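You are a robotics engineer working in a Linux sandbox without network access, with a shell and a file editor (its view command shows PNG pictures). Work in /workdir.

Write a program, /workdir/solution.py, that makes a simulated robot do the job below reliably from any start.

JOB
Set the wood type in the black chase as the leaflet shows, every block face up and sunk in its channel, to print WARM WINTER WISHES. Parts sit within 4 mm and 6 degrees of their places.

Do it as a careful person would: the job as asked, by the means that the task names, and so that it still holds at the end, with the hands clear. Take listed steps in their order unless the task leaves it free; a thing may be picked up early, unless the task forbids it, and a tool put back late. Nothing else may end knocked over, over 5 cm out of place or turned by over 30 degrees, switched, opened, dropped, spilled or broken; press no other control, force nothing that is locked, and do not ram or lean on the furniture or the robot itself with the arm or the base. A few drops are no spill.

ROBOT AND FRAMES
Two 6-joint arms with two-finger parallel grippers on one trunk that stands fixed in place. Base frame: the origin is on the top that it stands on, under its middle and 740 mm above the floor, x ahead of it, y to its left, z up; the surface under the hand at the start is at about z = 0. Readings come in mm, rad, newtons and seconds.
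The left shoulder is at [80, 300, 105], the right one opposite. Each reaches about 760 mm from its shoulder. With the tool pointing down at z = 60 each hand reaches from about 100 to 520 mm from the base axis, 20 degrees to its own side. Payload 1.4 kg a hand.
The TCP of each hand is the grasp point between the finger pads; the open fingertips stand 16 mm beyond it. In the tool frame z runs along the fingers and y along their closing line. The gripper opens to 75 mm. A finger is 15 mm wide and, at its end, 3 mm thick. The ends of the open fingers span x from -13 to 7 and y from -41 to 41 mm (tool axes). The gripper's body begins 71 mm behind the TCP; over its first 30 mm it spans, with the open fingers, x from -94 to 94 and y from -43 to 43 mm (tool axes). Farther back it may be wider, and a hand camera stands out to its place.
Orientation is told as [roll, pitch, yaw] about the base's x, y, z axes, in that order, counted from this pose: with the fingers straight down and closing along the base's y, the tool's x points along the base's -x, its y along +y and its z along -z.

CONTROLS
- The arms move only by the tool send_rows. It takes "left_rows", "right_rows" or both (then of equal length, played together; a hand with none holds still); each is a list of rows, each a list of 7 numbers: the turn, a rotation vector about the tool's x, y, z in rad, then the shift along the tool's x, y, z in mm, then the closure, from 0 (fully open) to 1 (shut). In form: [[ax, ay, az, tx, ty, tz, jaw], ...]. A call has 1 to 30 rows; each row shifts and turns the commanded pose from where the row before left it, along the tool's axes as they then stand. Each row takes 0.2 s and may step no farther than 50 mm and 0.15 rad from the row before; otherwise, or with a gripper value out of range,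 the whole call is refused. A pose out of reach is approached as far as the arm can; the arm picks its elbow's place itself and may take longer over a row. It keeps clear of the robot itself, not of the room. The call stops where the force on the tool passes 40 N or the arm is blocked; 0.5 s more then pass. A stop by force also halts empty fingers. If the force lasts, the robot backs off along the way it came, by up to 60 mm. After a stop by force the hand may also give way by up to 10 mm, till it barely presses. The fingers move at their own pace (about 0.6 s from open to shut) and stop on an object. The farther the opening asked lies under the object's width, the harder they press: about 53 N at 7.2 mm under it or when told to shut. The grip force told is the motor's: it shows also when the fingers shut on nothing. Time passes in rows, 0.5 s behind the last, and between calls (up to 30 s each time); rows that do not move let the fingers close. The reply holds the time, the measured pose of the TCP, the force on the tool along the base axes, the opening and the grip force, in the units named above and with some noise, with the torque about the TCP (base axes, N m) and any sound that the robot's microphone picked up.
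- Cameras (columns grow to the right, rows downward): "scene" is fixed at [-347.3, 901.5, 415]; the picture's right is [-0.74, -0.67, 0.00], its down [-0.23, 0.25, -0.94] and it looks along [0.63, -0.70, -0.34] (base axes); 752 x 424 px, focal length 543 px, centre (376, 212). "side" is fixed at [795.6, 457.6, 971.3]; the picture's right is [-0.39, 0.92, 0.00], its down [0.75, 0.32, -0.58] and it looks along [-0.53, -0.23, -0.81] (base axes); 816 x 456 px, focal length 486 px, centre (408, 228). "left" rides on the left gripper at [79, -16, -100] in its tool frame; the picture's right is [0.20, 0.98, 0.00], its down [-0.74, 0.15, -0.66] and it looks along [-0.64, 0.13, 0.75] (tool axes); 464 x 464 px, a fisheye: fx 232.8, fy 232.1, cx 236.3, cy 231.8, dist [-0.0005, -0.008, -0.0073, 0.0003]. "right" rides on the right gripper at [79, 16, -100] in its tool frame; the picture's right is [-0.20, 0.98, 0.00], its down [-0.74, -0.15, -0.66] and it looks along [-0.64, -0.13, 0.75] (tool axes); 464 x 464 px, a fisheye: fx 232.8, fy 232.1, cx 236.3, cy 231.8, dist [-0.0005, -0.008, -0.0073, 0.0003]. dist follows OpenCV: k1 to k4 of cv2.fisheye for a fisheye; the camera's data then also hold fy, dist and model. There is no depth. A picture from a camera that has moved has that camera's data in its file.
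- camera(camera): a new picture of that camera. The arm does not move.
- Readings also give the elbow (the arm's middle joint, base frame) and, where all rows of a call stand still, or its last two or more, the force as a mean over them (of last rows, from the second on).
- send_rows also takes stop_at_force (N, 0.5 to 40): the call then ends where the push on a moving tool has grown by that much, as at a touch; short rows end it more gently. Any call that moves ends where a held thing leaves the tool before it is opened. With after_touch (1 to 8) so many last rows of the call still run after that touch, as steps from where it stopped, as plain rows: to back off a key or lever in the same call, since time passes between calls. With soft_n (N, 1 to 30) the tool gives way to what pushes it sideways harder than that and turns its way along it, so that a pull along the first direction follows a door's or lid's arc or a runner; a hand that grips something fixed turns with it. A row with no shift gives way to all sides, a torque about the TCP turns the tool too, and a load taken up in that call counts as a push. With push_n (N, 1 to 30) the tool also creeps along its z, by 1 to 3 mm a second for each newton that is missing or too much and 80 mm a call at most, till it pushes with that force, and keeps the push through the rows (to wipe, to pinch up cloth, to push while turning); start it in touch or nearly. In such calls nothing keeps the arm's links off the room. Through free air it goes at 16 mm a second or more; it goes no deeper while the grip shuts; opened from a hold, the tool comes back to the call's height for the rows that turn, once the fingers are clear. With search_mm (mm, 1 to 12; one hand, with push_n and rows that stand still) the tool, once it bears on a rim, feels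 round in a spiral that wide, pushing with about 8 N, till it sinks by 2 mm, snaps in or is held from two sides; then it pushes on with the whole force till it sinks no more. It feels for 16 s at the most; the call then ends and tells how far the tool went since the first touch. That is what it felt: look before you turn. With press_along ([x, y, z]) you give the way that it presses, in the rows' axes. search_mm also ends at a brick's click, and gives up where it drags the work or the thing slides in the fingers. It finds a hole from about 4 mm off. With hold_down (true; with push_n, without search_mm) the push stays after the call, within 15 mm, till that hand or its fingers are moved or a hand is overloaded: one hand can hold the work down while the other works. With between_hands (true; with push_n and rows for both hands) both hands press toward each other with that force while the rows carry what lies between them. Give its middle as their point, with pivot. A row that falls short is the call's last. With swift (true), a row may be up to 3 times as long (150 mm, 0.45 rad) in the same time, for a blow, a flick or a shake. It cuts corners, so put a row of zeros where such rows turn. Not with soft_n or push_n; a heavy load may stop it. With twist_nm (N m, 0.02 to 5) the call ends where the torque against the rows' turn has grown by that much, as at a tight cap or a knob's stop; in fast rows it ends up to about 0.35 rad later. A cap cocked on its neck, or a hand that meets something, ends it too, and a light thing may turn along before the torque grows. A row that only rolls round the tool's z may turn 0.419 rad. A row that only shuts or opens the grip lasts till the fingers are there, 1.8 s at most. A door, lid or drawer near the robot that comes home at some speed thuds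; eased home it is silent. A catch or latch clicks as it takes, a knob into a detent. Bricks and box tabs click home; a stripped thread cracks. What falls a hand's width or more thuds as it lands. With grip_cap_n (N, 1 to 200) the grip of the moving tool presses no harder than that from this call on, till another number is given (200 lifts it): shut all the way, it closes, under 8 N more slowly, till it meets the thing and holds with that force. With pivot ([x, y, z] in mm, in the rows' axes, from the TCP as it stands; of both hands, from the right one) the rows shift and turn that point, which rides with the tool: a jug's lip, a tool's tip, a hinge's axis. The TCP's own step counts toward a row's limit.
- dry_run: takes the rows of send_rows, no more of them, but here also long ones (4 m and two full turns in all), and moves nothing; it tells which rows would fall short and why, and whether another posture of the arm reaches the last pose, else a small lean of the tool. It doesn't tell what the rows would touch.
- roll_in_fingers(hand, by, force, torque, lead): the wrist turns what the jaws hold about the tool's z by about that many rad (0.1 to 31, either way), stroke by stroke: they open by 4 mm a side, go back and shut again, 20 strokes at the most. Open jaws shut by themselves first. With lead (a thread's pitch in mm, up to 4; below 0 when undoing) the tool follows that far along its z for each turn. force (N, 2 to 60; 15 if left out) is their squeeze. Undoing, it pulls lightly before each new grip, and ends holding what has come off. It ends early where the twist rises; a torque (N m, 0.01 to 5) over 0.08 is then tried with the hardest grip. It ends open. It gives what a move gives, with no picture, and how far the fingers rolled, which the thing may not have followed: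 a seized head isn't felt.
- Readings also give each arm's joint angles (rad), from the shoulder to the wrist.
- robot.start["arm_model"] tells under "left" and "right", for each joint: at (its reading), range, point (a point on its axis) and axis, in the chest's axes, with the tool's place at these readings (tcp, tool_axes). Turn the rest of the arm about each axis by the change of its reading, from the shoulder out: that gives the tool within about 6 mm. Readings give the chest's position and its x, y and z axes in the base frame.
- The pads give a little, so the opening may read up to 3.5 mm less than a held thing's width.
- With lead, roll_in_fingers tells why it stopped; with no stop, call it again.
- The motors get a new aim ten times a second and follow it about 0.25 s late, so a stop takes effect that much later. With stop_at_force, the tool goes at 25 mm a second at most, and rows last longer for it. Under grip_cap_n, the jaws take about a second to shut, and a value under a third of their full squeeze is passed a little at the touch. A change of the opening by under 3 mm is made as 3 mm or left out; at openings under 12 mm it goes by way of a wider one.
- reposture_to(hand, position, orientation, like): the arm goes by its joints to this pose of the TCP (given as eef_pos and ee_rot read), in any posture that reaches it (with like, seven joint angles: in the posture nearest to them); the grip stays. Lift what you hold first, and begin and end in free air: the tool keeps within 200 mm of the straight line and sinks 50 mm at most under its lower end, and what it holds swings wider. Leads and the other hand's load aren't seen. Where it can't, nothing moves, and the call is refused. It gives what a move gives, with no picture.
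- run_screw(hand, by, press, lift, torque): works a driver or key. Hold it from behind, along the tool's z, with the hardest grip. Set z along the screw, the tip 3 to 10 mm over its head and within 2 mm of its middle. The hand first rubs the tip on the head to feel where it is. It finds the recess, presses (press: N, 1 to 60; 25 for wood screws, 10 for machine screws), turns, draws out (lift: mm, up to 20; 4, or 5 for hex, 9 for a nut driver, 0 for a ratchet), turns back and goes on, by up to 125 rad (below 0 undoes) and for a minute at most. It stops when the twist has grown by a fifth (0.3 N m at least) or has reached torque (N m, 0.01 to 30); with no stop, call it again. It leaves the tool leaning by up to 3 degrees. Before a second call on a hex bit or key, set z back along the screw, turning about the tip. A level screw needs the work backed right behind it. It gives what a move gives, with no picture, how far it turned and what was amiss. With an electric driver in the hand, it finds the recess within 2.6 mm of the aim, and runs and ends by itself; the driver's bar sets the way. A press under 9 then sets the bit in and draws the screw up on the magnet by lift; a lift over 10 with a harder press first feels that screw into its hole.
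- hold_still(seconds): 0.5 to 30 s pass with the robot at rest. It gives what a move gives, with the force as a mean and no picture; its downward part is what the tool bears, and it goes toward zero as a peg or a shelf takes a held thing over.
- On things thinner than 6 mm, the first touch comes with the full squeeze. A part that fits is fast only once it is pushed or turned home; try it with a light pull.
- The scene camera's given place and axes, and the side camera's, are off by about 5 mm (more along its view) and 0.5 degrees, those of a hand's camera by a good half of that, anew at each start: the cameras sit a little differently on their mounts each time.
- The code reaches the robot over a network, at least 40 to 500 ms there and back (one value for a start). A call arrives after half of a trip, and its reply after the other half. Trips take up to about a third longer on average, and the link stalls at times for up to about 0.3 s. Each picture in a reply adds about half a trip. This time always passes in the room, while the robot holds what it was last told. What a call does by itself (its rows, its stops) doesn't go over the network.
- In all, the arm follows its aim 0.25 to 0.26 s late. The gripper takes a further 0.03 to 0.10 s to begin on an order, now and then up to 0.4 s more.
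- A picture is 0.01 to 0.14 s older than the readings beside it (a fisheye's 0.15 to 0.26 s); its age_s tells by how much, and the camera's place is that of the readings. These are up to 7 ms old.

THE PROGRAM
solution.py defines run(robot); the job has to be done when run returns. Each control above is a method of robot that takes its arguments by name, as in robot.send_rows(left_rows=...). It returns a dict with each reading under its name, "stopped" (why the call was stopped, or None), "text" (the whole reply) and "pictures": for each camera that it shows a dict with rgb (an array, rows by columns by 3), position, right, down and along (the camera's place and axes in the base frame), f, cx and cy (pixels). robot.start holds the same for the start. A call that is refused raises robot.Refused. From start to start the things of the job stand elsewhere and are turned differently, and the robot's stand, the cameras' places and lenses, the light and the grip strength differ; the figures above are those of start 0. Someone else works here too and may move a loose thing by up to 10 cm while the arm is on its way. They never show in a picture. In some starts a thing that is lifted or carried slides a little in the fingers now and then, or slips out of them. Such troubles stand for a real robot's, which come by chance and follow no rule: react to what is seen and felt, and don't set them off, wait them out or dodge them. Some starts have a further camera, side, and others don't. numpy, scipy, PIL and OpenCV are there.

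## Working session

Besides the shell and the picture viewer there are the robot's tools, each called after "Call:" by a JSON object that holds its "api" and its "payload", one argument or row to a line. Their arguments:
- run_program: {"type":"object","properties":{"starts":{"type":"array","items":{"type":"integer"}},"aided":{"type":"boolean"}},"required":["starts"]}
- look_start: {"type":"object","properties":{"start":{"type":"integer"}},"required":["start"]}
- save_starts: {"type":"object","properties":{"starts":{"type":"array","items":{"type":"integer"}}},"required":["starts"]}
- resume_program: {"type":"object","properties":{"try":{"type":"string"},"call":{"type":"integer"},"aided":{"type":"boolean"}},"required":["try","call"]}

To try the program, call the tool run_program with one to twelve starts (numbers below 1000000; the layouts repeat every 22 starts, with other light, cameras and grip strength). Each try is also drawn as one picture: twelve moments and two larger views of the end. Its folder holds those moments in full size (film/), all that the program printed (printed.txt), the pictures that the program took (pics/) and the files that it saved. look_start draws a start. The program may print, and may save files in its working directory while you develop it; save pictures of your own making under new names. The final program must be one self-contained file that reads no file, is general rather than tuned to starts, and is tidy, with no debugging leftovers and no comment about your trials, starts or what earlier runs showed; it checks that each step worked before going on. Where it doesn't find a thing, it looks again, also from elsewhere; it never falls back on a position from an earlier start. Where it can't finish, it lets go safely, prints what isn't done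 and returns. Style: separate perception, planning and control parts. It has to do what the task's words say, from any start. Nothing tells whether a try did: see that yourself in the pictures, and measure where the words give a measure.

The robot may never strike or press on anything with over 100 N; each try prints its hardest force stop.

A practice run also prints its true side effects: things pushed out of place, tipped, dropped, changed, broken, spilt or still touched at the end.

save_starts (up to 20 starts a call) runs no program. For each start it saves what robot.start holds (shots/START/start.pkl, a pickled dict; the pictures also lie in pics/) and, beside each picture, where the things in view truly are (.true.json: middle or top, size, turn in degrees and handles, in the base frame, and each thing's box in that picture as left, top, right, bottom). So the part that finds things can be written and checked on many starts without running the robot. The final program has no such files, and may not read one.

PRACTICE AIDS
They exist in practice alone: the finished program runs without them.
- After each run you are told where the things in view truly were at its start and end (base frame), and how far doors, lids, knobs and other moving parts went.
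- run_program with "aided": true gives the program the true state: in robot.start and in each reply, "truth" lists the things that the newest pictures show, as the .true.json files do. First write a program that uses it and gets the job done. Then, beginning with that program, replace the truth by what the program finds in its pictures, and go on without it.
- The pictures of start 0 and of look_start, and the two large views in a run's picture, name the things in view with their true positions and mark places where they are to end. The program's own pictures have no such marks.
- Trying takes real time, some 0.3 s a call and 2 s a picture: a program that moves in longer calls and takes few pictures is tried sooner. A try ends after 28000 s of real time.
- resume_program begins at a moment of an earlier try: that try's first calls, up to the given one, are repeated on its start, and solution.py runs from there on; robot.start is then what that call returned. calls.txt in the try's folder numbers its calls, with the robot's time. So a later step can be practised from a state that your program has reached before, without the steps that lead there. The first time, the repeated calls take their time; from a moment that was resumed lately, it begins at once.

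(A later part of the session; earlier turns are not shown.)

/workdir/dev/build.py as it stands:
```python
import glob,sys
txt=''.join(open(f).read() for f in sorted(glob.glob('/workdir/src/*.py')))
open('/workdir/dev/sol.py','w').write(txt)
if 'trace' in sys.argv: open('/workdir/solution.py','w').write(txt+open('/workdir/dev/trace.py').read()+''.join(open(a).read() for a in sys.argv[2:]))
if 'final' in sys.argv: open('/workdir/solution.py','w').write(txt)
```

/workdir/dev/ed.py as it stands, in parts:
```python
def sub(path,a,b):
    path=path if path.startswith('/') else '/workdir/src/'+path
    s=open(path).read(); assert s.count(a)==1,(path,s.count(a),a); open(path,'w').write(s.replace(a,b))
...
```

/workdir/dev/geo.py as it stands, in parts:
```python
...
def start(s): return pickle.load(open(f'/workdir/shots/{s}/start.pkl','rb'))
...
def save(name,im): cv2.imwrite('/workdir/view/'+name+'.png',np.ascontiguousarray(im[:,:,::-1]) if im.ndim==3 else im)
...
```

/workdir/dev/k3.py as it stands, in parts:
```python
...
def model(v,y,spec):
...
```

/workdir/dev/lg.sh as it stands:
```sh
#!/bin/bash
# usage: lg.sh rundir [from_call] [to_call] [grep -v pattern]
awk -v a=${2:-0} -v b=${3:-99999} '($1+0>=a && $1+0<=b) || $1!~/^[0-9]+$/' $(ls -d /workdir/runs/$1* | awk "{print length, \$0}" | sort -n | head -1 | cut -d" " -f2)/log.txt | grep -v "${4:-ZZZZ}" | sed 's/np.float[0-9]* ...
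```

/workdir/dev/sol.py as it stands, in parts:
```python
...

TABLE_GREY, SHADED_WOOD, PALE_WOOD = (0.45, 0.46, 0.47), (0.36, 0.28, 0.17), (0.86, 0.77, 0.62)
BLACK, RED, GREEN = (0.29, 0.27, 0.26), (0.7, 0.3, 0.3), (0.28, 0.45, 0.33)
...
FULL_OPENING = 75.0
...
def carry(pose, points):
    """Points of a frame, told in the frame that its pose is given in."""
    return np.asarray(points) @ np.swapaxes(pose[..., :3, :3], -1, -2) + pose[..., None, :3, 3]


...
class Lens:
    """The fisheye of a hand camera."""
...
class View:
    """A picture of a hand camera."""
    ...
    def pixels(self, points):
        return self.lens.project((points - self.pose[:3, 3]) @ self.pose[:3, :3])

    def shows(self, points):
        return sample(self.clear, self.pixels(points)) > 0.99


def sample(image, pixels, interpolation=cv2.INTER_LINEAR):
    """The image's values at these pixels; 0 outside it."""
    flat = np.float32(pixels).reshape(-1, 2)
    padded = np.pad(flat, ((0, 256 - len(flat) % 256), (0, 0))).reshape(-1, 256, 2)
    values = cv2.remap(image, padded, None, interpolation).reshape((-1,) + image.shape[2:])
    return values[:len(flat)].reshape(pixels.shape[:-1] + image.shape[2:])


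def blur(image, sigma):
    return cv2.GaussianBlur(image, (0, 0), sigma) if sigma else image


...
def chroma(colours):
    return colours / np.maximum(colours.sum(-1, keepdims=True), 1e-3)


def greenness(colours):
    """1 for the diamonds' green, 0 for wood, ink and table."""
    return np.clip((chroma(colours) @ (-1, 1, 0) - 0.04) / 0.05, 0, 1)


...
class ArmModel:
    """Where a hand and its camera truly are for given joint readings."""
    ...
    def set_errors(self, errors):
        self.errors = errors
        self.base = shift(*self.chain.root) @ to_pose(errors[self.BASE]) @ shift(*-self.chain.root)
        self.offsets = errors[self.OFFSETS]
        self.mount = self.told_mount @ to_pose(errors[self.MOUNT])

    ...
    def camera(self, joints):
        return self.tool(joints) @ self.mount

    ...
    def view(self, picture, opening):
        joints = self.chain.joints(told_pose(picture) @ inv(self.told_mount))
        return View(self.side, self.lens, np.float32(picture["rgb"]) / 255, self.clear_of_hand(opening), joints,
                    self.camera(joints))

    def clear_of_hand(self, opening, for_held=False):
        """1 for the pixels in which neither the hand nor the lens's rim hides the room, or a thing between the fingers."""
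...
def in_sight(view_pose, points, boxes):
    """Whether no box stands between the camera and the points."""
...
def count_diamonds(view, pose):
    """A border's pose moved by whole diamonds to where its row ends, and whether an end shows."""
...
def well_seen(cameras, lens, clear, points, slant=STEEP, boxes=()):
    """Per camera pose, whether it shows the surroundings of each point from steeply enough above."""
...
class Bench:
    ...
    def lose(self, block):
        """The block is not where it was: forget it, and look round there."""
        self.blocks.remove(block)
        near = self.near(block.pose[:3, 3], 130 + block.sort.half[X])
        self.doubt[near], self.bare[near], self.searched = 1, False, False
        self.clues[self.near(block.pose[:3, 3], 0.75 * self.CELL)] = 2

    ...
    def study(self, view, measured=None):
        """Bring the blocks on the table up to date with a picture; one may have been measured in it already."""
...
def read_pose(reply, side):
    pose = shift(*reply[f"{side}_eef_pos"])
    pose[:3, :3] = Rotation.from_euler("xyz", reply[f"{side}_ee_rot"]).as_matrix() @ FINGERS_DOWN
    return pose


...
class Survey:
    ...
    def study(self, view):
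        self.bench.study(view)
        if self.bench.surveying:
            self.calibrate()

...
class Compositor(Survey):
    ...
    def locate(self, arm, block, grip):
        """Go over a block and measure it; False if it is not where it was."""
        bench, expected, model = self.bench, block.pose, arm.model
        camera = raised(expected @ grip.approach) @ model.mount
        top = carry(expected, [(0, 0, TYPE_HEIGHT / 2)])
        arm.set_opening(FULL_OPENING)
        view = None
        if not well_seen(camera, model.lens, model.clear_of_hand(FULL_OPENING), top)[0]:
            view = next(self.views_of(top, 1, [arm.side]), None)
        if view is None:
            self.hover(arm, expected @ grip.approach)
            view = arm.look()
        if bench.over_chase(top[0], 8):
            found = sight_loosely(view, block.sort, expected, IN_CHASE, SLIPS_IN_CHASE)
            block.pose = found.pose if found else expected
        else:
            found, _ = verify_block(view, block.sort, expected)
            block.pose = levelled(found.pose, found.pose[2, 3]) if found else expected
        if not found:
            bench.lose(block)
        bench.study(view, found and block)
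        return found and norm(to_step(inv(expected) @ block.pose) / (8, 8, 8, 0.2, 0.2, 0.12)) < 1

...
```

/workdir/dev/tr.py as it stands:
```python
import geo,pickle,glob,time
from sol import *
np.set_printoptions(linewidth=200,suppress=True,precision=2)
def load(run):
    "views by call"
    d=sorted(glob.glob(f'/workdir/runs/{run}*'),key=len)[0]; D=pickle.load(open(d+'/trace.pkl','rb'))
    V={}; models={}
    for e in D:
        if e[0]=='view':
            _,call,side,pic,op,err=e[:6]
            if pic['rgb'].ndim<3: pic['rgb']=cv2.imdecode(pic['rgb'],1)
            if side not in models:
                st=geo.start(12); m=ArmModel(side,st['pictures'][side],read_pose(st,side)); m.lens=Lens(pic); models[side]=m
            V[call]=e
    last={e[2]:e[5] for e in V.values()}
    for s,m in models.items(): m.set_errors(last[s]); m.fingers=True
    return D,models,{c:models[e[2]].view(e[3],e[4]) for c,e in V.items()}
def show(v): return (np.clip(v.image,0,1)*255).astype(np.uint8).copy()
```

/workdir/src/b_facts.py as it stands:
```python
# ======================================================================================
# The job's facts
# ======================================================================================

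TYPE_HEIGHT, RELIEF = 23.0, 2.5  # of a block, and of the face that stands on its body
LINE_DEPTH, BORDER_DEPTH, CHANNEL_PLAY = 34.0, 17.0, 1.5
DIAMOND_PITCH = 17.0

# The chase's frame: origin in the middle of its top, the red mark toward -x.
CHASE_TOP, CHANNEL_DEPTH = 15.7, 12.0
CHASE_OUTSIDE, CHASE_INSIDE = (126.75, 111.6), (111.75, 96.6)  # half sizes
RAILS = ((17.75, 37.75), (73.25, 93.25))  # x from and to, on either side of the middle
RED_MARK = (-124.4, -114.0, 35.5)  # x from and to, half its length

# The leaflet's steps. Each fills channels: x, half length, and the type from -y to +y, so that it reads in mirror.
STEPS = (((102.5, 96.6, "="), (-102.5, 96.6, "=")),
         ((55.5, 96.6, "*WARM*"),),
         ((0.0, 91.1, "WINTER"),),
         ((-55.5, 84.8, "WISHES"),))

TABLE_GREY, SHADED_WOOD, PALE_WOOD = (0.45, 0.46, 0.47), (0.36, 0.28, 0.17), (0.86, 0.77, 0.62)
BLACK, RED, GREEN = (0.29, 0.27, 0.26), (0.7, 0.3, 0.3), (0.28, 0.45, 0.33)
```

View /workdir/view/a.png

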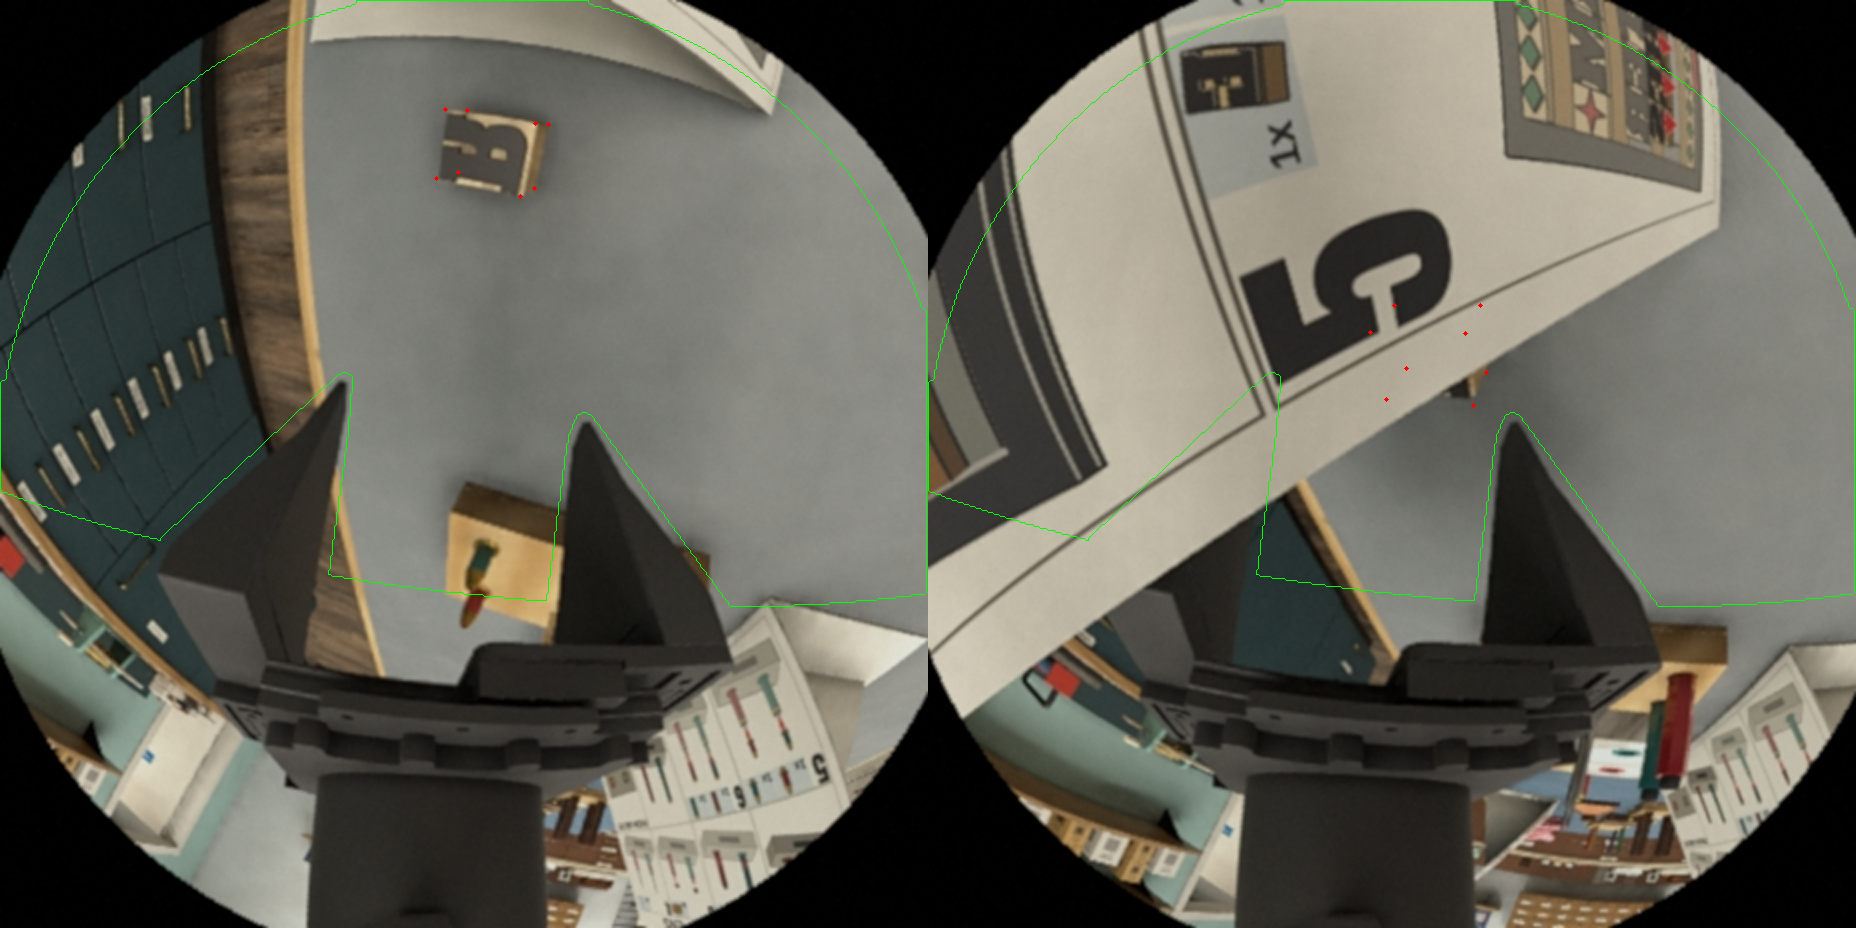

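```bash
cd /workdir/dev; W=200 ./lg.sh 027_start41 60 200 "TEXT\|open\|study\|calib\|block " | grep -v " mv " ; W=200 ./lg.sh 027_start41 128 178 "TEXT\|open\|study\|calib\|block " | grep " mv "
```

```text
 66 119.5 PLAN far border ('left', 'set', (3.6), '(518.7 325.6 11.5 | 0.0 0.0 -31.5)', '->', '(448.5 -28.0 15.2 | 0.0 0.0 -89.7)', 'grip', '(-27.6 0.0 16.6 | 180.0 18.9 180.0)')
 71 131.3 sight = None
 71 131.3 LOSE = (518.7 325.6 11.5 | 0.0 0.0 -31.5)
 71 131.3 PLAN far border ('left', 'set', (5.5), '(488.3 368.0 11.5 | 0.0 0.0 -31.9)', '->', '(448.5 -28.0 15.2 | 0.0 0.0 -89.7)', 'grip', '(-2.6 0.0 16.6 | 180.0 18.9 180.0)')
 74 135.5 sight = ((0.082), (1.0), '(-0.5 0.7 0.9 | 1.0 -0.2 0.1)')
 87 151.8 sight = ((0.105), (0.92), '(-0.6 0.1 0.1 | -0.1 -0.1 0.1)')
 87 151.8 sight = ((0.102), (0.92), '(-0.9 -0.5 0.4 | -3.1 0.0 0.1)')
 87 151.8 held = True (-0.4 0.1 -0.0 | -0.1 -0.1 0.1) nominal (0.6 0.1 1.9 | -0.1 -0.1 0.1)
 87 151.8 chase ((0.01), (0.59), '(-0.9 -1.0 1.2 | -0.1 0.2 -0.2)')
 101 172.0 chase ((0.06), (0.62), '(1.2 1.5 0.6 | -0.2 0.2 0.3)')
 101 172.0 sight = ((0.099), (0.98), '(2.0 0.0 0.6 | -0.3 0.1 0.1)')
 101 172.0 sight = ((0.096), (0.98), '(1.9 -0.3 0.7 | -1.9 0.1 0.1)')
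 101 172.0 SET far border (-1.2 0.0 0.0 | 0.0 0.0 -0.0)
 101 172.0 PLAN near border ('right', 'regrip', (10.7), '(620.1 -319.5 11.5 | 0.0 0.0 -61.5)', '->', '(225.0 -273.9 11.5 | 0.0 0.0 90.0)', 'grip', '(20.5 -1.7 14.5 | -169.7 -18.6 -3.3)')
 106 182.8 sight = ((0.075), (0.9), '(0.0 -0.6 1.0 | 0.5 -0.6 -0.1)')
 122 204.3 sight = ((0.089), (0.58), '(-30.3 0.4 0.7 | -0.0 0.2 0.2)')
 122 204.3 sight = ((0.087), (0.58), '(-30.3 -0.1 0.8 | -3.0 0.3 0.2)')
 122 204.3 held = True (-29.2 0.2 2.3 | -0.0 0.2 0.2) nominal (-29.7 0.2 -0.4 | -0.0 0.2 0.2)
 128 213.7 PLAN near border ('right', 'set', (0.0), '(224.2 -273.2 11.5 | 0.0 0.0 90.3)', '->', '(243.9 -28.7 15.2 | 0.0 0.0 90.4)', 'grip', '(1.0 0.0 15.0 | 180.0 0.0 180.0)')
 132 221.9 sight = ((0.133), (0.97), '(50.2 -1.0 -0.1 | 0.7 0.1 0.0)')
 132 221.9 PLAN near border ('right', 'set', (0.0), '(225.0 -223.0 11.4 | 0.0 0.0 90.3)', '->', '(243.9 -28.7 15.2 | 0.0 0.0 90.4)', 'grip', '(1.0 0.0 15.0 | 180.0 0.0 180.0)')
 135 225.2 sight = ((0.085), (1.0), '(-16.7 0.8 0.6 | 2.7 0.4 -0.2)')
 135 225.2 PLAN near border ('right', 'set', (0.0), '(224.3 -239.7 12.0 | 0.0 0.0 90.1)', '->', '(243.9 -28.7 15.2 | 0.0 0.0 90.4)', 'grip', '(1.0 0.0 15.0 | 180.0 0.0 180.0)')
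 138 228.3 sight = ((0.087), (1.0), '(-2.0 -0.2 0.1 | 3.3 0.6 -0.2)')
 149 240.2 sight = ((0.079), (0.75), '(35.2 -0.1 -0.5 | 0.0 0.3 0.3)')
 149 240.2 sight = ((0.077), (0.75), '(34.9 0.5 -0.1 | 3.8 0.5 0.3)')
 149 240.2 held = True (33.8 0.0 0.9 | 0.0 0.3 0.3) nominal (33.6 0.0 1.9 | 0.0 0.3 0.3)
 149 240.2 chase ((0.02), (0.75), '(-1.8 -1.4 -0.6 | -0.3 0.2 -0.1)')
 160 256.2 sight = ((0.077), (0.82), '(-15.7 -0.3 -1.9 | 0.0 2.0 -0.3)')
 160 256.2 sight = ((0.078), (0.82), '(-16.0 0.4 -1.5 | 3.7 2.3 -0.3)')
 160 256.2 held = True (-14.4 -0.5 -3.4 | 0.0 2.0 -0.3) nominal (19.2 -0.5 -1.4 | 0.1 2.2 0.1)
 160 256.2 chase ((0.05), (0.65), '(-0.4 -0.2 -1.1 | -0.2 0.3 0.1)')
 169 270.3 sight = ((0.077), (0.82), '(-1.5 0.2 1.3 | 0.0 1.3 -0.1)')
 169 270.3 sight = ((0.077), (0.82), '(-1.7 0.7 1.5 | 2.9 1.5 -0.1)')
 169 270.3 held = True (-0.9 0.1 0.5 | 0.0 1.3 -0.1) nominal (18.3 -0.4 -0.8 | 0.1 3.5 -0.0)
 169 270.3 chase ((0.02), (0.72), '(0.6 0.8 -0.9 | -0.2 0.2 -0.1)')
 177 284.6 anchor right [ 5. 12. 16. -16. -12. 9.]
 180 288.4 sight = ((0.084), (0.87), '(-17.9 0.1 0.9 | 0.0 2.1 0.0)')
 180 288.4 sight = ((0.079), (0.87), '(-18.0 0.5 1.1 | 2.1 2.2 0.0)')
 180 288.4 held = True (-16.7 -0.1 -0.6 | 0.0 2.1 0.0) nominal (1.7 -0.6 -0.4 | 0.1 5.6 0.0)
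 186 297.6 PLAN near border ('left', 'set', (0.1), '(148.2 65.8 11.5 | 0.0 0.0 45.4)', '->', '(242.2 -29.2 15.2 | 0.0 0.0 90.3)', 'grip', '(-1.0 0.0 15.0 | 180.0 0.0 0.0)')
 191 307.8 sight = ((0.085), (1.0), '(-0.3 2.5 0.2 | 0.6 -0.3 -0.2)')
 131 221.9 mv r 29 [ 224. -271. 56.] err [-0.6 1.1 -0.3] [ 5 -2 2 -2 1 9] F [2.6, 0.4, 1.2] w 74.4 
 134 225.2 mv r 5 [ 224. -222. 55.] err [-0.8 -0.3 -0.9] [-3 3 1 2 6 -5] F [-1.3, -2.5, 0.2] w 74.4 
 137 228.3 mv r 4 [ 225. -238. 56.] err [0.6 1. 0. ] [ 1 1 -1 -3 1 1] F [1.7, 2.7, 0.1] w 74.4 
 141 231.9 mv r 3 [ 224. -241. 46.] err [-0.3 -0.4 0.3] [-3 -4 2 2 2 -8] F [-1.5, 0.6, 1.5] w 35.5 
 143 233.8 mv r 4 [ 224. -240. 27.] err [-0.5 0.8 -0.1] [4 1 0 0 0 6] F [0.6, -0.7, 1.4] w 35.5 
 146 237.1 mv r 6 [ 223. -241. 64.] err [-0.4 -0.5 -1.8] [-2 1 7 -6 1 -1] F [-1.1, -0.1, -4.3] w 16.1 
 148 240.2 mv r 9 [244. -26. 65.] err [ 0.2 1.1 -0.4] [-1 5 -5 1 4 0] F [-3.1, -4.0, -1.7] w 16.1 
 151 243.0 mv r 3 [239. -56. 55.] err [-1.3 0.1 -3.8] [ 0 8 5 -6 7 2] F [1.3, 0.9, 0.7] w 16.1 
 153 245.0 mv r 1 [239. -56. 59.] err [-1.6 -0.3 -1.3] [3 3 1 3 2 0] F [1.3, 0.8, -1.6] w 16.1 T
 154 246.5 mv r 3 [241. -57. 46.] err [ 0.6 -0.7 0.1] [-2 4 -5 6 -4 8] F [1.4, 3.9, 3.7] w 16.1 T
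 155 251.4 mv r 20 [243. -67. 39.] err [ 0.5 -0. 7.1] [ 5 -18 -7 13 -13 5] F [-3.6, -1.4, 3.2] w 15.8 T
 157 254.1 mv r 4 [243. -68. 63.] err [ 0.6 -1. -2.1] [-6 6 1 -1 6 -5] F [0.0, 0.4, -3.9] w 15.8 T
 159 256.2 mv r 4 [243. -62. 64.] err [ 1. 0. -0.1] [ 1 2 -2 -1 -7 4] F [-1.1, -3.4, -1.4] w 15.8 
 162 259.0 mv r 3 [244. -43. 60.] err [ 0.3 -0.6 -1.4] [-1 -1 7 -8 -2 3] F [-1.8, -1.2, 0.0] w 15.8 
 163 260.5 mv r 3 [245. -42. 50.] err [0.8 0.4 0.8] [ 0 -2 -2 -1 -2 4] F [-0.3, 0.0, 1.8] w 15.8 T
 164 265.4 mv r 20 [242. -54. 39.] err [ 0.6 -0.3 6.1] [ 1 -7 -16 22 -7 2] F [3.4, 3.9, 3.1] w 15.8 T
 166 268.2 mv r 5 [242. -54. 65.] err [-0. -0.2 -3.4] [ 0 7 6 -7 -1 0] F [0.0, -0.2, -2.2] w 15.8 T
 168 270.3 mv r 4 [240. -50. 67.] err [-0.8 -0.8 -0.2] [-1 -1 2 1 3 3] F [-1.5, -3.0, -0.5] w 15.8 
 171 273.2 mv r 3 [239. -40. 59.] err [-0.5 0.6 -1.7] [ 1 7 -2 -1 1 5] F [0.3, 0.1, 0.7] w 15.8 
 172 274.7 mv r 3 [239. -42. 47.] err [-0.7 -0.7 -0.6] [ 1 -4 7 -4 1 2] F [0.0, -0.6, 0.4] w 15.8 T
 173 279.6 mv r 20 [243. -53. 38.] err [ 0.6 -0.8 5.7] [ 3 -13 -6 13 -12 4] F [-3.1, -2.6, 2.6] w 15.8 T
 175 282.4 mv r 5 [242. -53. 64.] err [-0.5 -0. -2.5] [-3 7 1 -1 9 -5] F [-0.4, -0.2, -1.9] w 15.8 T
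 176 283.7 mv r 2 [242. -53. 65.] err [-0.1 -0.4 -2. ] [ 0 0 8 -8 0 0] F [-0.8, 0.9, -2.0] w 15.8 T
```

```bash
cd /workdir/dev; cat > b4.py <<'E'
from tr import *
D,M,V=load('027_start41')
ims=[]
for c in (106,122,132,135,149,160):
    v=V[c]; im=cv2.resize(show(v),None,fx=1.4,fy=1.4,interpolation=cv2.INTER_CUBIC)
    e=[e for e in D if e[0]=='block' and e[1]==c][0]
    pose=v.pose@e[3]
    places=np.arange(-12,13); pts=carry(pose,[(p*17,0,11.5) for p in places]); px=v.pixels(pts)
    col=sample(blur(v.image,1),px); g=chroma(col)@(-1,1,0)
    print(c,' '.join('%3d'%(x*100) if s else '  .' for x,s in zip(g,v.shows(pts))))
    for p,k in zip(px*1.4,places): cv2.circle(im,tuple(np.int32(p)),1,(255,0,0) if abs(k)<=5 else (0,0,255),-1)
    ims.append(im)
geo.save('a',np.vstack([np.hstack(ims[:3]),np.hstack(ims[3:])]))
E
python3 b4.py
```

```text
106   .   .   .   .   .   .   .   .   .   2   4   7  12  10   7   6   7   8  -4  -3  -3  -3  -4  -9   .
122   .   .   .   .   .   .   .   .   .   .   .   .  11  18  17   8   7   6   5   5  -3  -4  -4  -4   .
132   .   .  -4  -4  -4  -4   5   7  11  12  10   6   5   5   7   7   8   .   .   .   .   .   .   .   .
135   .   .   .   .   .   .  -4   5   5   5   5   7  11  12  10   7   5   6  -4  -4  -4   .   .   .   .
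149   .   .   .  -4  -4   6   6   7   7  10  14  12  11   .   .   .   .   .   .   .   .   .   .   .   .
160   .   .   .   .  -3  -4   6   6   7   8  12  20  13  13   .   .   .   .   .   .   .   .   .   .   .
```

View /workdir/view/a.png

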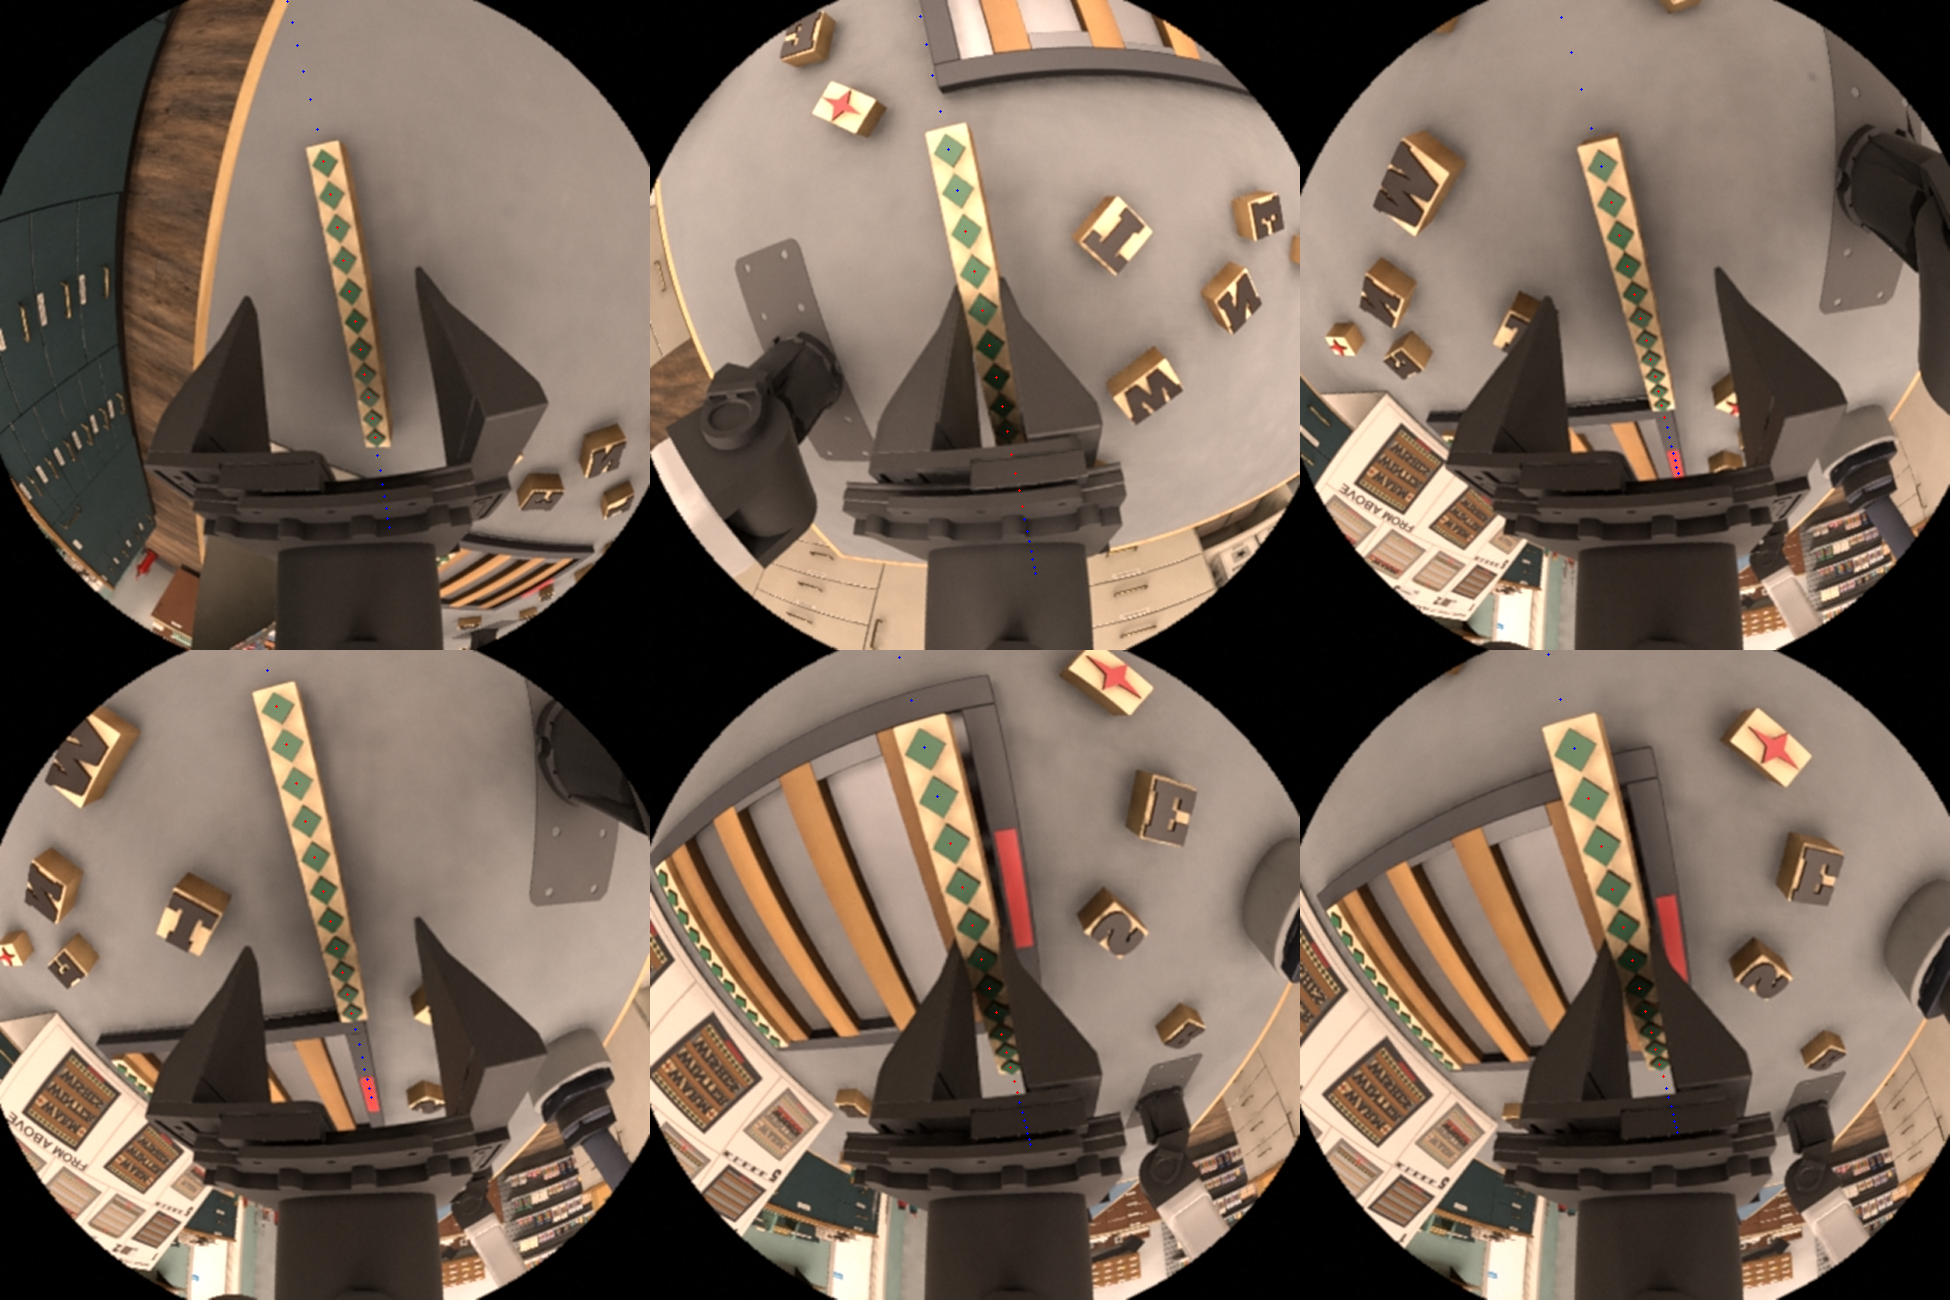

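```bash
cd /workdir/dev; sed -n 1,75p ../src/f_calib.py; ls ../shots | tr '\n' ' '; cat geo.py | head -40
```

```text
# ---- What the readings mean: each arm's errors, found from the things that its camera sees ----

class ArmModel:
    """Where a hand and its camera truly are for given joint readings."""

    BASE, OFFSETS, MOUNT = slice(0, 6), slice(6, 12), slice(12, 18)
    LEEWAY = np.r_[(6.0,) * 3, (0.015,) * 3, (0.015,) * 3, (0.055,) * 3, (2.0, 2.0, 4.0), (0.005,) * 3]

    def __init__(self, side, picture, tool):
        self.side = side
        self.chain = Chain(1 if side == "left" else -1)
        self.lens = Lens(picture)
        self.told_mount = inv(tool) @ told_pose(picture)
        self.fingers = None  # their sighting
        self.set_errors(np.zeros(len(self.LEEWAY)))

    def set_errors(self, errors):
        self.errors = errors
        self.base = shift(*self.chain.root) @ to_pose(errors[self.BASE]) @ shift(*-self.chain.root)
        self.offsets = errors[self.OFFSETS]
        self.mount = self.told_mount @ to_pose(errors[self.MOUNT])

    def tool(self, joints):
        return self.base @ self.chain.tool(joints + self.offsets)

    def camera(self, joints):
        return self.tool(joints) @ self.mount

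    def joints(self, tool, nearest=False):
        return self.chain.joints(inv(self.base) @ tool, nearest) - self.offsets

    def slack(self, joints):
        """How far each joint is from its limits, which its error brings nearer: the wrist's most with the arm stretched."""
        bend, errors = joints[..., 2] - Chain.BEND, self.offsets * np.ones_like(joints)
        errors[..., 3] *= 0.45 * (1 + 1 / np.maximum(bend, 0.1))
        slack = np.minimum(joints - Chain.LOW + np.minimum(errors + Chain.TO_STOP, 0),
                           Chain.HIGH - joints - np.maximum(errors - Chain.TO_STOP, 0))
        slack[..., 2] = np.minimum(slack[..., 2], bend - 0.17)
        return np.nan_to_num(slack, nan=-1)

    def twists(self, joints):
        return adjoint(self.base) @ self.chain.twists(joints + self.offsets)

    def error_twists(self, joints):
        """Per error (columns), the step of the base frame that it gives the camera."""
        return np.hstack([adjoint(self.base @ shift(*self.chain.root)), self.twists(joints),
                          adjoint(self.camera(joints))])

    def view(self, picture, opening):
        joints = self.chain.joints(told_pose(picture) @ inv(self.told_mount))
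        return View(self.side, self.lens, np.float32(picture["rgb"]) / 255, self.clear_of_hand(opening), joints,
                    self.camera(joints))

    def clear_of_hand(self, opening, for_held=False):
        """1 for the pixels in which neither the hand nor the lens's rim hides the room, or a thing between the fingers."""
        rays = self.lens.rays @ self.mount[:3, :3].T
        hidden = np.uint8((self.lens.rays[..., Z] < 0.495) | (-rays[..., X] > 1.55 * rays[..., Z]))
        for finger in finger_points(FINGER_BACK + FINGER_HEEL + FINGER_REST, opening):
            if not for_held or self.mount[1, 3] * np.sign(finger[:, Y].mean()) > opening / 2 + 2:
                outline = self.lens.project(carry(inv(self.mount), finger))
                cv2.fillConvexPoly(hidden, cv2.convexHull(np.int32(outline.round())), 1)
        rim = 5 if self.fingers else 15
        return np.float32(1 - cv2.dilate(hidden, cv2.getStructuringElement(cv2.MORPH_ELLIPSE, (rim, rim))))


def told_pose(picture):
    pose = shift(*picture["position"])
    pose[:3, :3] = Rotation.from_matrix(np.transpose([picture[axis] for axis in ("right", "down", "along")])).as_matrix()
    return pose


def calibrate(models, landmarks):
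    """Adjust the arms' errors and the places of things that lie flat till they agree with all sightings."""
    count = len(ArmModel.LEEWAY)
0 1 10 11 12 13 14 15 16 17 18 19 2 3 4 5 6 7 8 9 import numpy as np, cv2, json, pickle, glob
from scipy.spatial.transform import Rotation as Rot
def load_pic(path):
    d=json.load(open(path[:-4]+'.json'))
    d={k:(np.array(v) if isinstance(v,list) else v) for k,v in d.items()}
    d['rgb']=cv2.imread(path)[:,:,::-1].copy()
    return d
def cam_T(p):
    T=np.eye(4); R=np.array([p['right'],p['down'],p['along']]).T
    u,_,vt=np.linalg.svd(R); T[:3,:3]=u@vt; T[:3,3]=p['position']; return T
def proj_c(p,Pc):
    x,y,z=Pc[...,0],Pc[...,1],Pc[...,2]
    if p.get('model')=='fisheye':
        r=np.hypot(x,y)+1e-9; th=np.arctan2(r,z); k=p['dist']; t2=th*th
        d=th*(1+t2*(k[0]+t2*(k[1]+t2*(k[2]+t2*k[3]))))/r
        return np.stack([p['f']*x*d+p['cx'],p['fy']*y*d+p['cy']],-1)
    z=np.maximum(z,1e-3)
    return np.stack([p['f']*x/z+p['cx'],p['f']*y/z+p['cy']],-1)
def proj(p,P,T=None):
    T=cam_T(p) if T is None else T
    return proj_c(p,(np.asarray(P,float)-T[:3,3])@T[:3,:3])
def ray_c(p,uv):
    uv=np.asarray(uv,float)
    if p.get('model')=='fisheye':
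        x=(uv[...,0]-p['cx'])/p['f']; y=(uv[...,1]-p['cy'])/p['fy']; d=np.hypot(x,y)+1e-9; th=d.copy(); k=p['dist']
        for _ in range(6):
            t2=th*th; th=d/(1+t2*(k[0]+t2*(k[1]+t2*(k[2]+t2*k[3]))))
        s=np.sin(th)/d
        return np.stack([x*s,y*s,np.cos(th)],-1)
    x=(uv[...,0]-p['cx'])/p['f']; y=(uv[...,1]-p['cy'])/p['f']
    return np.stack([x,y,np.ones_like(x)],-1)
def back(p,uv,z,T=None):
    T=cam_T(p) if T is None else T
    d=ray_c(p,uv)@T[:3,:3].T
    return T[:3,3]+d*((z-T[2,3])/d[...,2])[...,None]
def ortho(p,x0,x1,y0,y1,z,res=1.0,T=None,interp=cv2.INTER_CUBIC):
    # picture: up = +x, left = +y
    xs=np.arange(x1,x0,-res); ys=np.arange(y1,y0,-res)
    P=np.stack(np.broadcast_arrays(xs[:,None],ys[None,:],z),-1)
    uv=proj(p,P,T).astype(np.float32)
```

```bash
cd /workdir/dev; cat > b5.py <<'E'
from tr import *
import sys
def est(v):
    rays=v.lens.rays@v.pose[:3,:3].T
    m=(v.clear>0.5)&(rays[...,Z]<-0.6)
    c=blur(v.image,2)[m]
    med=np.median(c,0); ch=chroma(c)
    mode=np.median(ch,0)
    for r in (0.05,0.03,0.02): 
        k=norm(ch-mode,axis=1)<r; mode=np.median(ch[k],0)
    return med,mode,k.mean(),np.median(c[k],0)
for s in sorted(int(x.split('/')[-1]) for x in glob.glob('/workdir/shots/*')):
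    st=geo.start(s); out=[]
    for h in('left','right'):
        m=ArmModel(h,st['pictures'][h],read_pose(st,h)); v=m.view(st['pictures'][h],75)
        med,mode,share,col=est(v); out.append('%s %s %.2f %.2f'%((chroma(med)*1000-333).round(),(mode*1000-333).round(),share,col.mean()))
    print(s,' | '.join(out))
for run in ('027_start41','027_start34','027_start75'):
    D,M,V=load(run)
    for h in M:
        vs=[v for v in V.values() if v.side==h][:12]
        print(run,h,' '.join('%s'%((est(v)[1]*1000-333).round().astype(int)) for v in vs))
E
python3 b5.py
```

```text
0 [  4.  13. -15.] [-14.   6.   9.] 0.69 0.55 | [ 9.  1. -9.] [ 6.  0. -5.] 0.71 0.51
1 [ 10.   8. -18.] [ 1.  5. -5.] 0.76 0.50 | [-11.   8.   4.] [-13.   7.   7.] 0.79 0.51
2 [-16.   8.   8.] [-18.   7.  11.] 0.74 0.64 | [ 13.   1. -13.] [11. -1. -9.] 0.79 0.64
3 [  8.   8. -15.] [  6.   7. -12.] 0.76 0.52 | [  6.   7. -12.] [  5.   7. -11.] 0.88 0.48
4 [-20.   5.  16.] [-24.   4.  21.] 0.78 0.52 | [-6.  5.  2.] [-8.  4.  4.] 0.83 0.50
5 [ 12.   4. -15.] [-1. -0.  2.] 0.76 0.48 | [ 7. -1. -5.] [ 3. -1. -1.] 0.81 0.50
6 [ 34.   3. -36.] [ 15.  -1. -13.] 0.66 0.47 | [  8.   4. -11.] [ 4.  1. -4.] 0.64 0.45
7 [ 4.  1. -3.] [ 3.  0. -2.] 0.90 0.59 | [ 11.   1. -11.] [ 6.  0. -5.] 0.67 0.49
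8 [-4.  8. -2.] [-7.  7.  1.] 0.77 0.54 | [-7. 10. -2.] [-12.   5.   8.] 0.71 0.57
9 [ 1.  5. -5.] [-1.  5. -2.] 0.76 0.60 | [ 19.   8. -27.] [  9.   2. -10.] 0.69 0.59
10 [-8.  2.  8.] [-11.   1.  11.] 0.80 0.53 | [-2. -3.  6.] [-3. -3.  7.] 0.85 0.46
11 [  3.  10. -13.] [ 1.  9. -9.] 0.75 0.49 | [ 15.  11. -25.] [ 10.   9. -18.] 0.78 0.50
12 [-9.  5.  5.] [-13.   4.   9.] 0.80 0.47 | [-13.   5.   9.] [-15.   5.  11.] 0.84 0.54
13 [-9.  4.  6.] [-11.   3.   9.] 0.74 0.58 | [-8.  8.  1.] [-12.   7.   7.] 0.82 0.72
14 [ 18.   9. -27.] [ 2.  3. -4.] 0.65 0.62 | [-17.   9.  10.] [-21.   6.  16.] 0.69 0.50
15 [  5.   9. -13.] [-9.  4.  6.] 0.67 0.61 | [ 4.  3. -5.] [ 1.  1. -2.] 0.70 0.60
16 [-6. 10. -3.] [-14.   7.   7.] 0.77 0.57 | [-11.   4.   9.] [-12.   3.  11.] 0.82 0.50
17 [ 7.  1. -7.] [ 3.  1. -3.] 0.81 0.50 | [ 2.  3. -4.] [ 2.  3. -3.] 0.88 0.44
18 [ 1.  2. -3.] [-5.  1.  5.] 0.79 0.56 | [-3.  5. -0.] [-5.  4.  2.] 0.78 0.55
19 [-10.   7.   4.] [-13.   6.   7.] 0.77 0.43 | [-5.  7. -1.] [-6.  6.  1.] 0.82 0.41
027_start41 left [ 2  0 -1] [ 3 -1 -1] [ 3 -2  0] [ 2  0 -1] [ 3  0 -1] [ 3  0 -2] [ 2  0 -1] [1 0 0] [1 0 0] [ 2  1 -2] [ 2  1 -2] [ 5 -2 -3]
027_start41 right [ 39  -5 -33] [ 38  -4 -32] [ 38  -4 -32] [ 38  -4 -32] [ 37  -4 -32] [ 38  -4 -33] [ 38  -4 -33] [ 37  -4 -32] [ 38  -4 -34] [ 37  -4 -33] [ 37  -4 -32] [ 37  -4 -32]
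027_start34 right [ 9  1 -9] [ 9  0 -9] [ 8  1 -8] [ 9  1 -9] [ 8  0 -8] [ 8  2 -8] [ 8  1 -8] [ 8  2 -9] [ 8  2 -8] [ 8  2 -9] [ 7  2 -8] [ 8  2 -9]
027_start34 left [  7   6 -11] [  6   6 -11] [  6   6 -11] [  7   5 -11] [  5   7 -11] [  5   7 -11] [  5   7 -11] [  9   4 -13] [  9   4 -12] [  5   7 -11] [  8   4 -12] [  8   4 -12]
027_start75 right [-2  3  0] [-2  3  0] [-2  3 -1] [-3  4  0] [-2  4  0] [-2  4 -1] [-2  4 -1] [-4  5  0] [-3  5  0] [-3  4  0] [-3  4 -1] [-3  4 -1]
027_start75 left [ 4  5 -8] [ 4  5 -8] [ 4  5 -8] [ 3  5 -7] [ 3  5 -8] [ 3  6 -8] [ 3  5 -8] [ 5  5 -8] [ 3  5 -7] [ 3  6 -7] [ 4  6 -8] [ 3  6 -8]
```

```bash
cd /workdir/dev; cat > e.py <<'E'
from ed import *
sub('f_calib.py','''        self.set_errors(np.zeros(len(self.LEEWAY)))

''','''        self.set_errors(np.zeros(len(self.LEEWAY)))
        self.cast = 1
        self.cast = colour_cast(self.view(picture, FULL_OPENING))

''')
sub('f_calib.py','''        return View(self.side, self.lens, np.float32(picture["rgb"]) / 255, self.clear_of_hand(opening), joints,
                    self.camera(joints))
''','''        image = np.float32(picture["rgb"] / (255 * self.cast))
        return View(self.side, self.lens, image, self.clear_of_hand(opening), joints, self.camera(joints))
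''')
sub('d_fit.py','''def greenness(colours):''','''def colour_cast(view):
    """A camera's tint, from the commonest colour below it, which is the table's grey."""
    colours = chroma(blur(view.image, 2)[(view.clear > 0.5) & (view.lens.rays @ view.pose[2, :3] < -0.6)])
    commonest = np.median(colours, 0)
    for reach in (0.03, 0.02, 0.01, 0.01):
        commonest = np.average(colours, 0, np.exp(-norm((colours - commonest) / reach, axis=1) ** 2) + 1e-9)
    return commonest / chroma(np.array(TABLE_GREY))


def greenness(colours):''')
sub('d_fit.py','''(chroma(colours) @ (-1, 1, 0) - 0.04) / 0.05''','''(chroma(colours) @ (-1, 1, 0) - 0.03) / 0.045''')
sub('b_facts.py','''(0.45, 0.46, 0.47)''','''(0.455, 0.465, 0.46)''')
sub('k_job.py','''        if not well_seen(camera, model.lens, model.clear_of_hand(FULL_OPENING), top)[0]:
''','''        if not (well_seen(camera, model.lens, model.clear_of_hand(FULL_OPENING), top)[0]
                and in_sight(camera, carry(expected, block.sort.corners), bench.furniture).mean() > 0.7):
''')
sub('k_job.py','''        if not found:
            bench.lose(block)
        bench.study(view, found and block)''','''        if not found:
            bench.lose(block)
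            self.planner.failures[arm.side, grip] += 0.3
        bench.study(view, found and block)''')
sub('/workdir/dev/tr.py','''m.lens=Lens(pic); models[side]=m''','''m.lens=Lens(pic); models[side]=m; m.cast=1; m.cast=colour_cast(m.view(pic,75))''')
E
PYTHONPATH=. python3 e.py; python3 build.py; grep -n "TABLE_GREY\|greenness\|chroma(" sol.py | cut -c1-170
cat > b5.py <<'E'
from tr import *
for run in ('027_start41','027_start34','027_start75','027_start59','027_start61','027_start69'):
    D,M,V=load(run); on=[];off=[]
    for e in D:
        if e[0]=='block' and e[2]=='=' and e[3] is not None and e[1] in V:
            v=V[e[1]]; pose=count_diamonds(v,v.pose@e[3])[0]
            places=np.arange(-8,9); pts=carry(pose,[(p*17,0,11.5) for p in places]); px=v.pixels(pts)
            g=chroma(sample(blur(v.image,1),px))@(-1,1,0); s=v.shows(pts)&((pts - v.pose[:3, 3]) @ -pose[:3, Z] > 0.45 * norm(pts - v.pose[:3, 3], axis=1))
            on+=list(g[s&(abs(places)<=5)]); off+=list(g[s&(abs(places)>5)])
    print(run,[m.cast for m in M.values()],len(on),np.percentile(on,(0,2,10,50,90))*100,len(off),np.percentile(off,(10,50,90,98,100))*100)
E
python3 b5.py; python3 b4.py
```

```text
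41:TABLE_GREY, SHADED_WOOD, PALE_WOOD = (0.455, 0.465, 0.46), (0.36, 0.28, 0.17), (0.86, 0.77, 0.62)
346:        self.colours = np.array([TABLE_GREY, SHADED_WOOD, SHADED_WOOD, PALE_WOOD, PALE_WOOD, SHADED_WOOD, ink])
431:    oddness = norm(chroma(colours) - chroma(sort.colours), axis=1)[[SHOULDER, FACE]].max()
434:    misfit += 0 if sort.is_border else 0.1 * greenness(colours[FACE])
443:def chroma(colours):
449:    colours = chroma(blur(view.image, 2)[(view.clear > 0.5) & (view.lens.rays @ view.pose[2, :3] < -0.6)])
453:    return commonest / chroma(np.array(TABLE_GREY))
456:def greenness(colours):
458:    return np.clip((chroma(colours) @ (-1, 1, 0) - 0.03) / 0.045, 0, 1)
742:        grey = self.known & (norm(chroma(self.image) - chroma(np.array(TABLE_GREY)), axis=-1) < 0.06)
747:            self.grey = (self.known & (norm(chroma(self.image) - chroma(table), axis=-1) < 0.035) & (light > 0.5)
840:        stencil = cover @ contrast_to(TABLE_GREY, sort.colours) * 0.8
885:    green = (greenness(plan.image) > 0.5) & wanted & plan.known & (blur(np.float32(plan.woody), 2) > 0.03)
905:    present = (greenness(sample(blur(view.image, 1), view.pixels(points))) - 0.5) * view.shows(points) * steep
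027_start41 [array([1.02, 0.99, 1.  ]), array([1.13, 0.97, 0.9 ])] 243 [ 6.91  9.05 10.39 13.83 21.46] 61 [0.14 0.82 1.13 1.23 1.25]
027_start34 [array([1.04, 0.99, 0.97]), array([1.03, 1.  , 0.96])] 98 [ 7.81 10.32 11.56 15.91 21.85] 29 [-4.2   0.4   1.05  1.21  1.41]
027_start75 [array([1., 1., 1.]), array([1.02, 1.  , 0.97])] 142 [10.85 11.1  11.6  13.87 19.1 ] 43 [0.39 0.95 1.28 1.35 1.44]
027_start59 [array([1., 1., 1.]), array([1.11, 0.96, 0.93])] 276 [ 7.43  9.86 10.57 13.93 19.74] 75 [0.15 0.81 1.25 1.69 2.09]
027_start61 [array([0.93, 0.99, 1.07]), array([0.93, 0.99, 1.08])] 124 [ 9.62 10.97 11.83 17.12 22.39] 33 [0.34 0.85 1.2  1.32 1.39]
027_start69 [array([1.  , 0.98, 1.02]), array([1.  , 0.99, 1.02])] 112 [ 9.78 11.33 12.23 16.28 22.43] 35 [-0.4   0.76  1.13  1.25  1.35]
106   .   .   .   .   .   .   .   .   .   7   9  12  16  14  11  11  12  13   0   1   1   1   1  -3   .
122   .   .   .   .   .   .   .   .   .   .   .   .  15  23  21  12  12  11  10  10   1   0   0   1   .
132   .   .   0   0   0   0  10  12  16  17  15  11   9  10  11  12  13   .   .   .   .   .   .   .   .
135   .   .   .   .   .   .   0  10  10  10  10  12  15  16  15  12  10  10   0   0   0   .   .   .   .
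149   .   .   .   0   0  11  10  11  12  14  18  17  15   .   .   .   .   .   .   .   .   .   .   .   .
160   .   .   .   .   1   1  10  11  12  13  16  24  17  17   .   .   .   .   .   .   .   .   .   .   .
```

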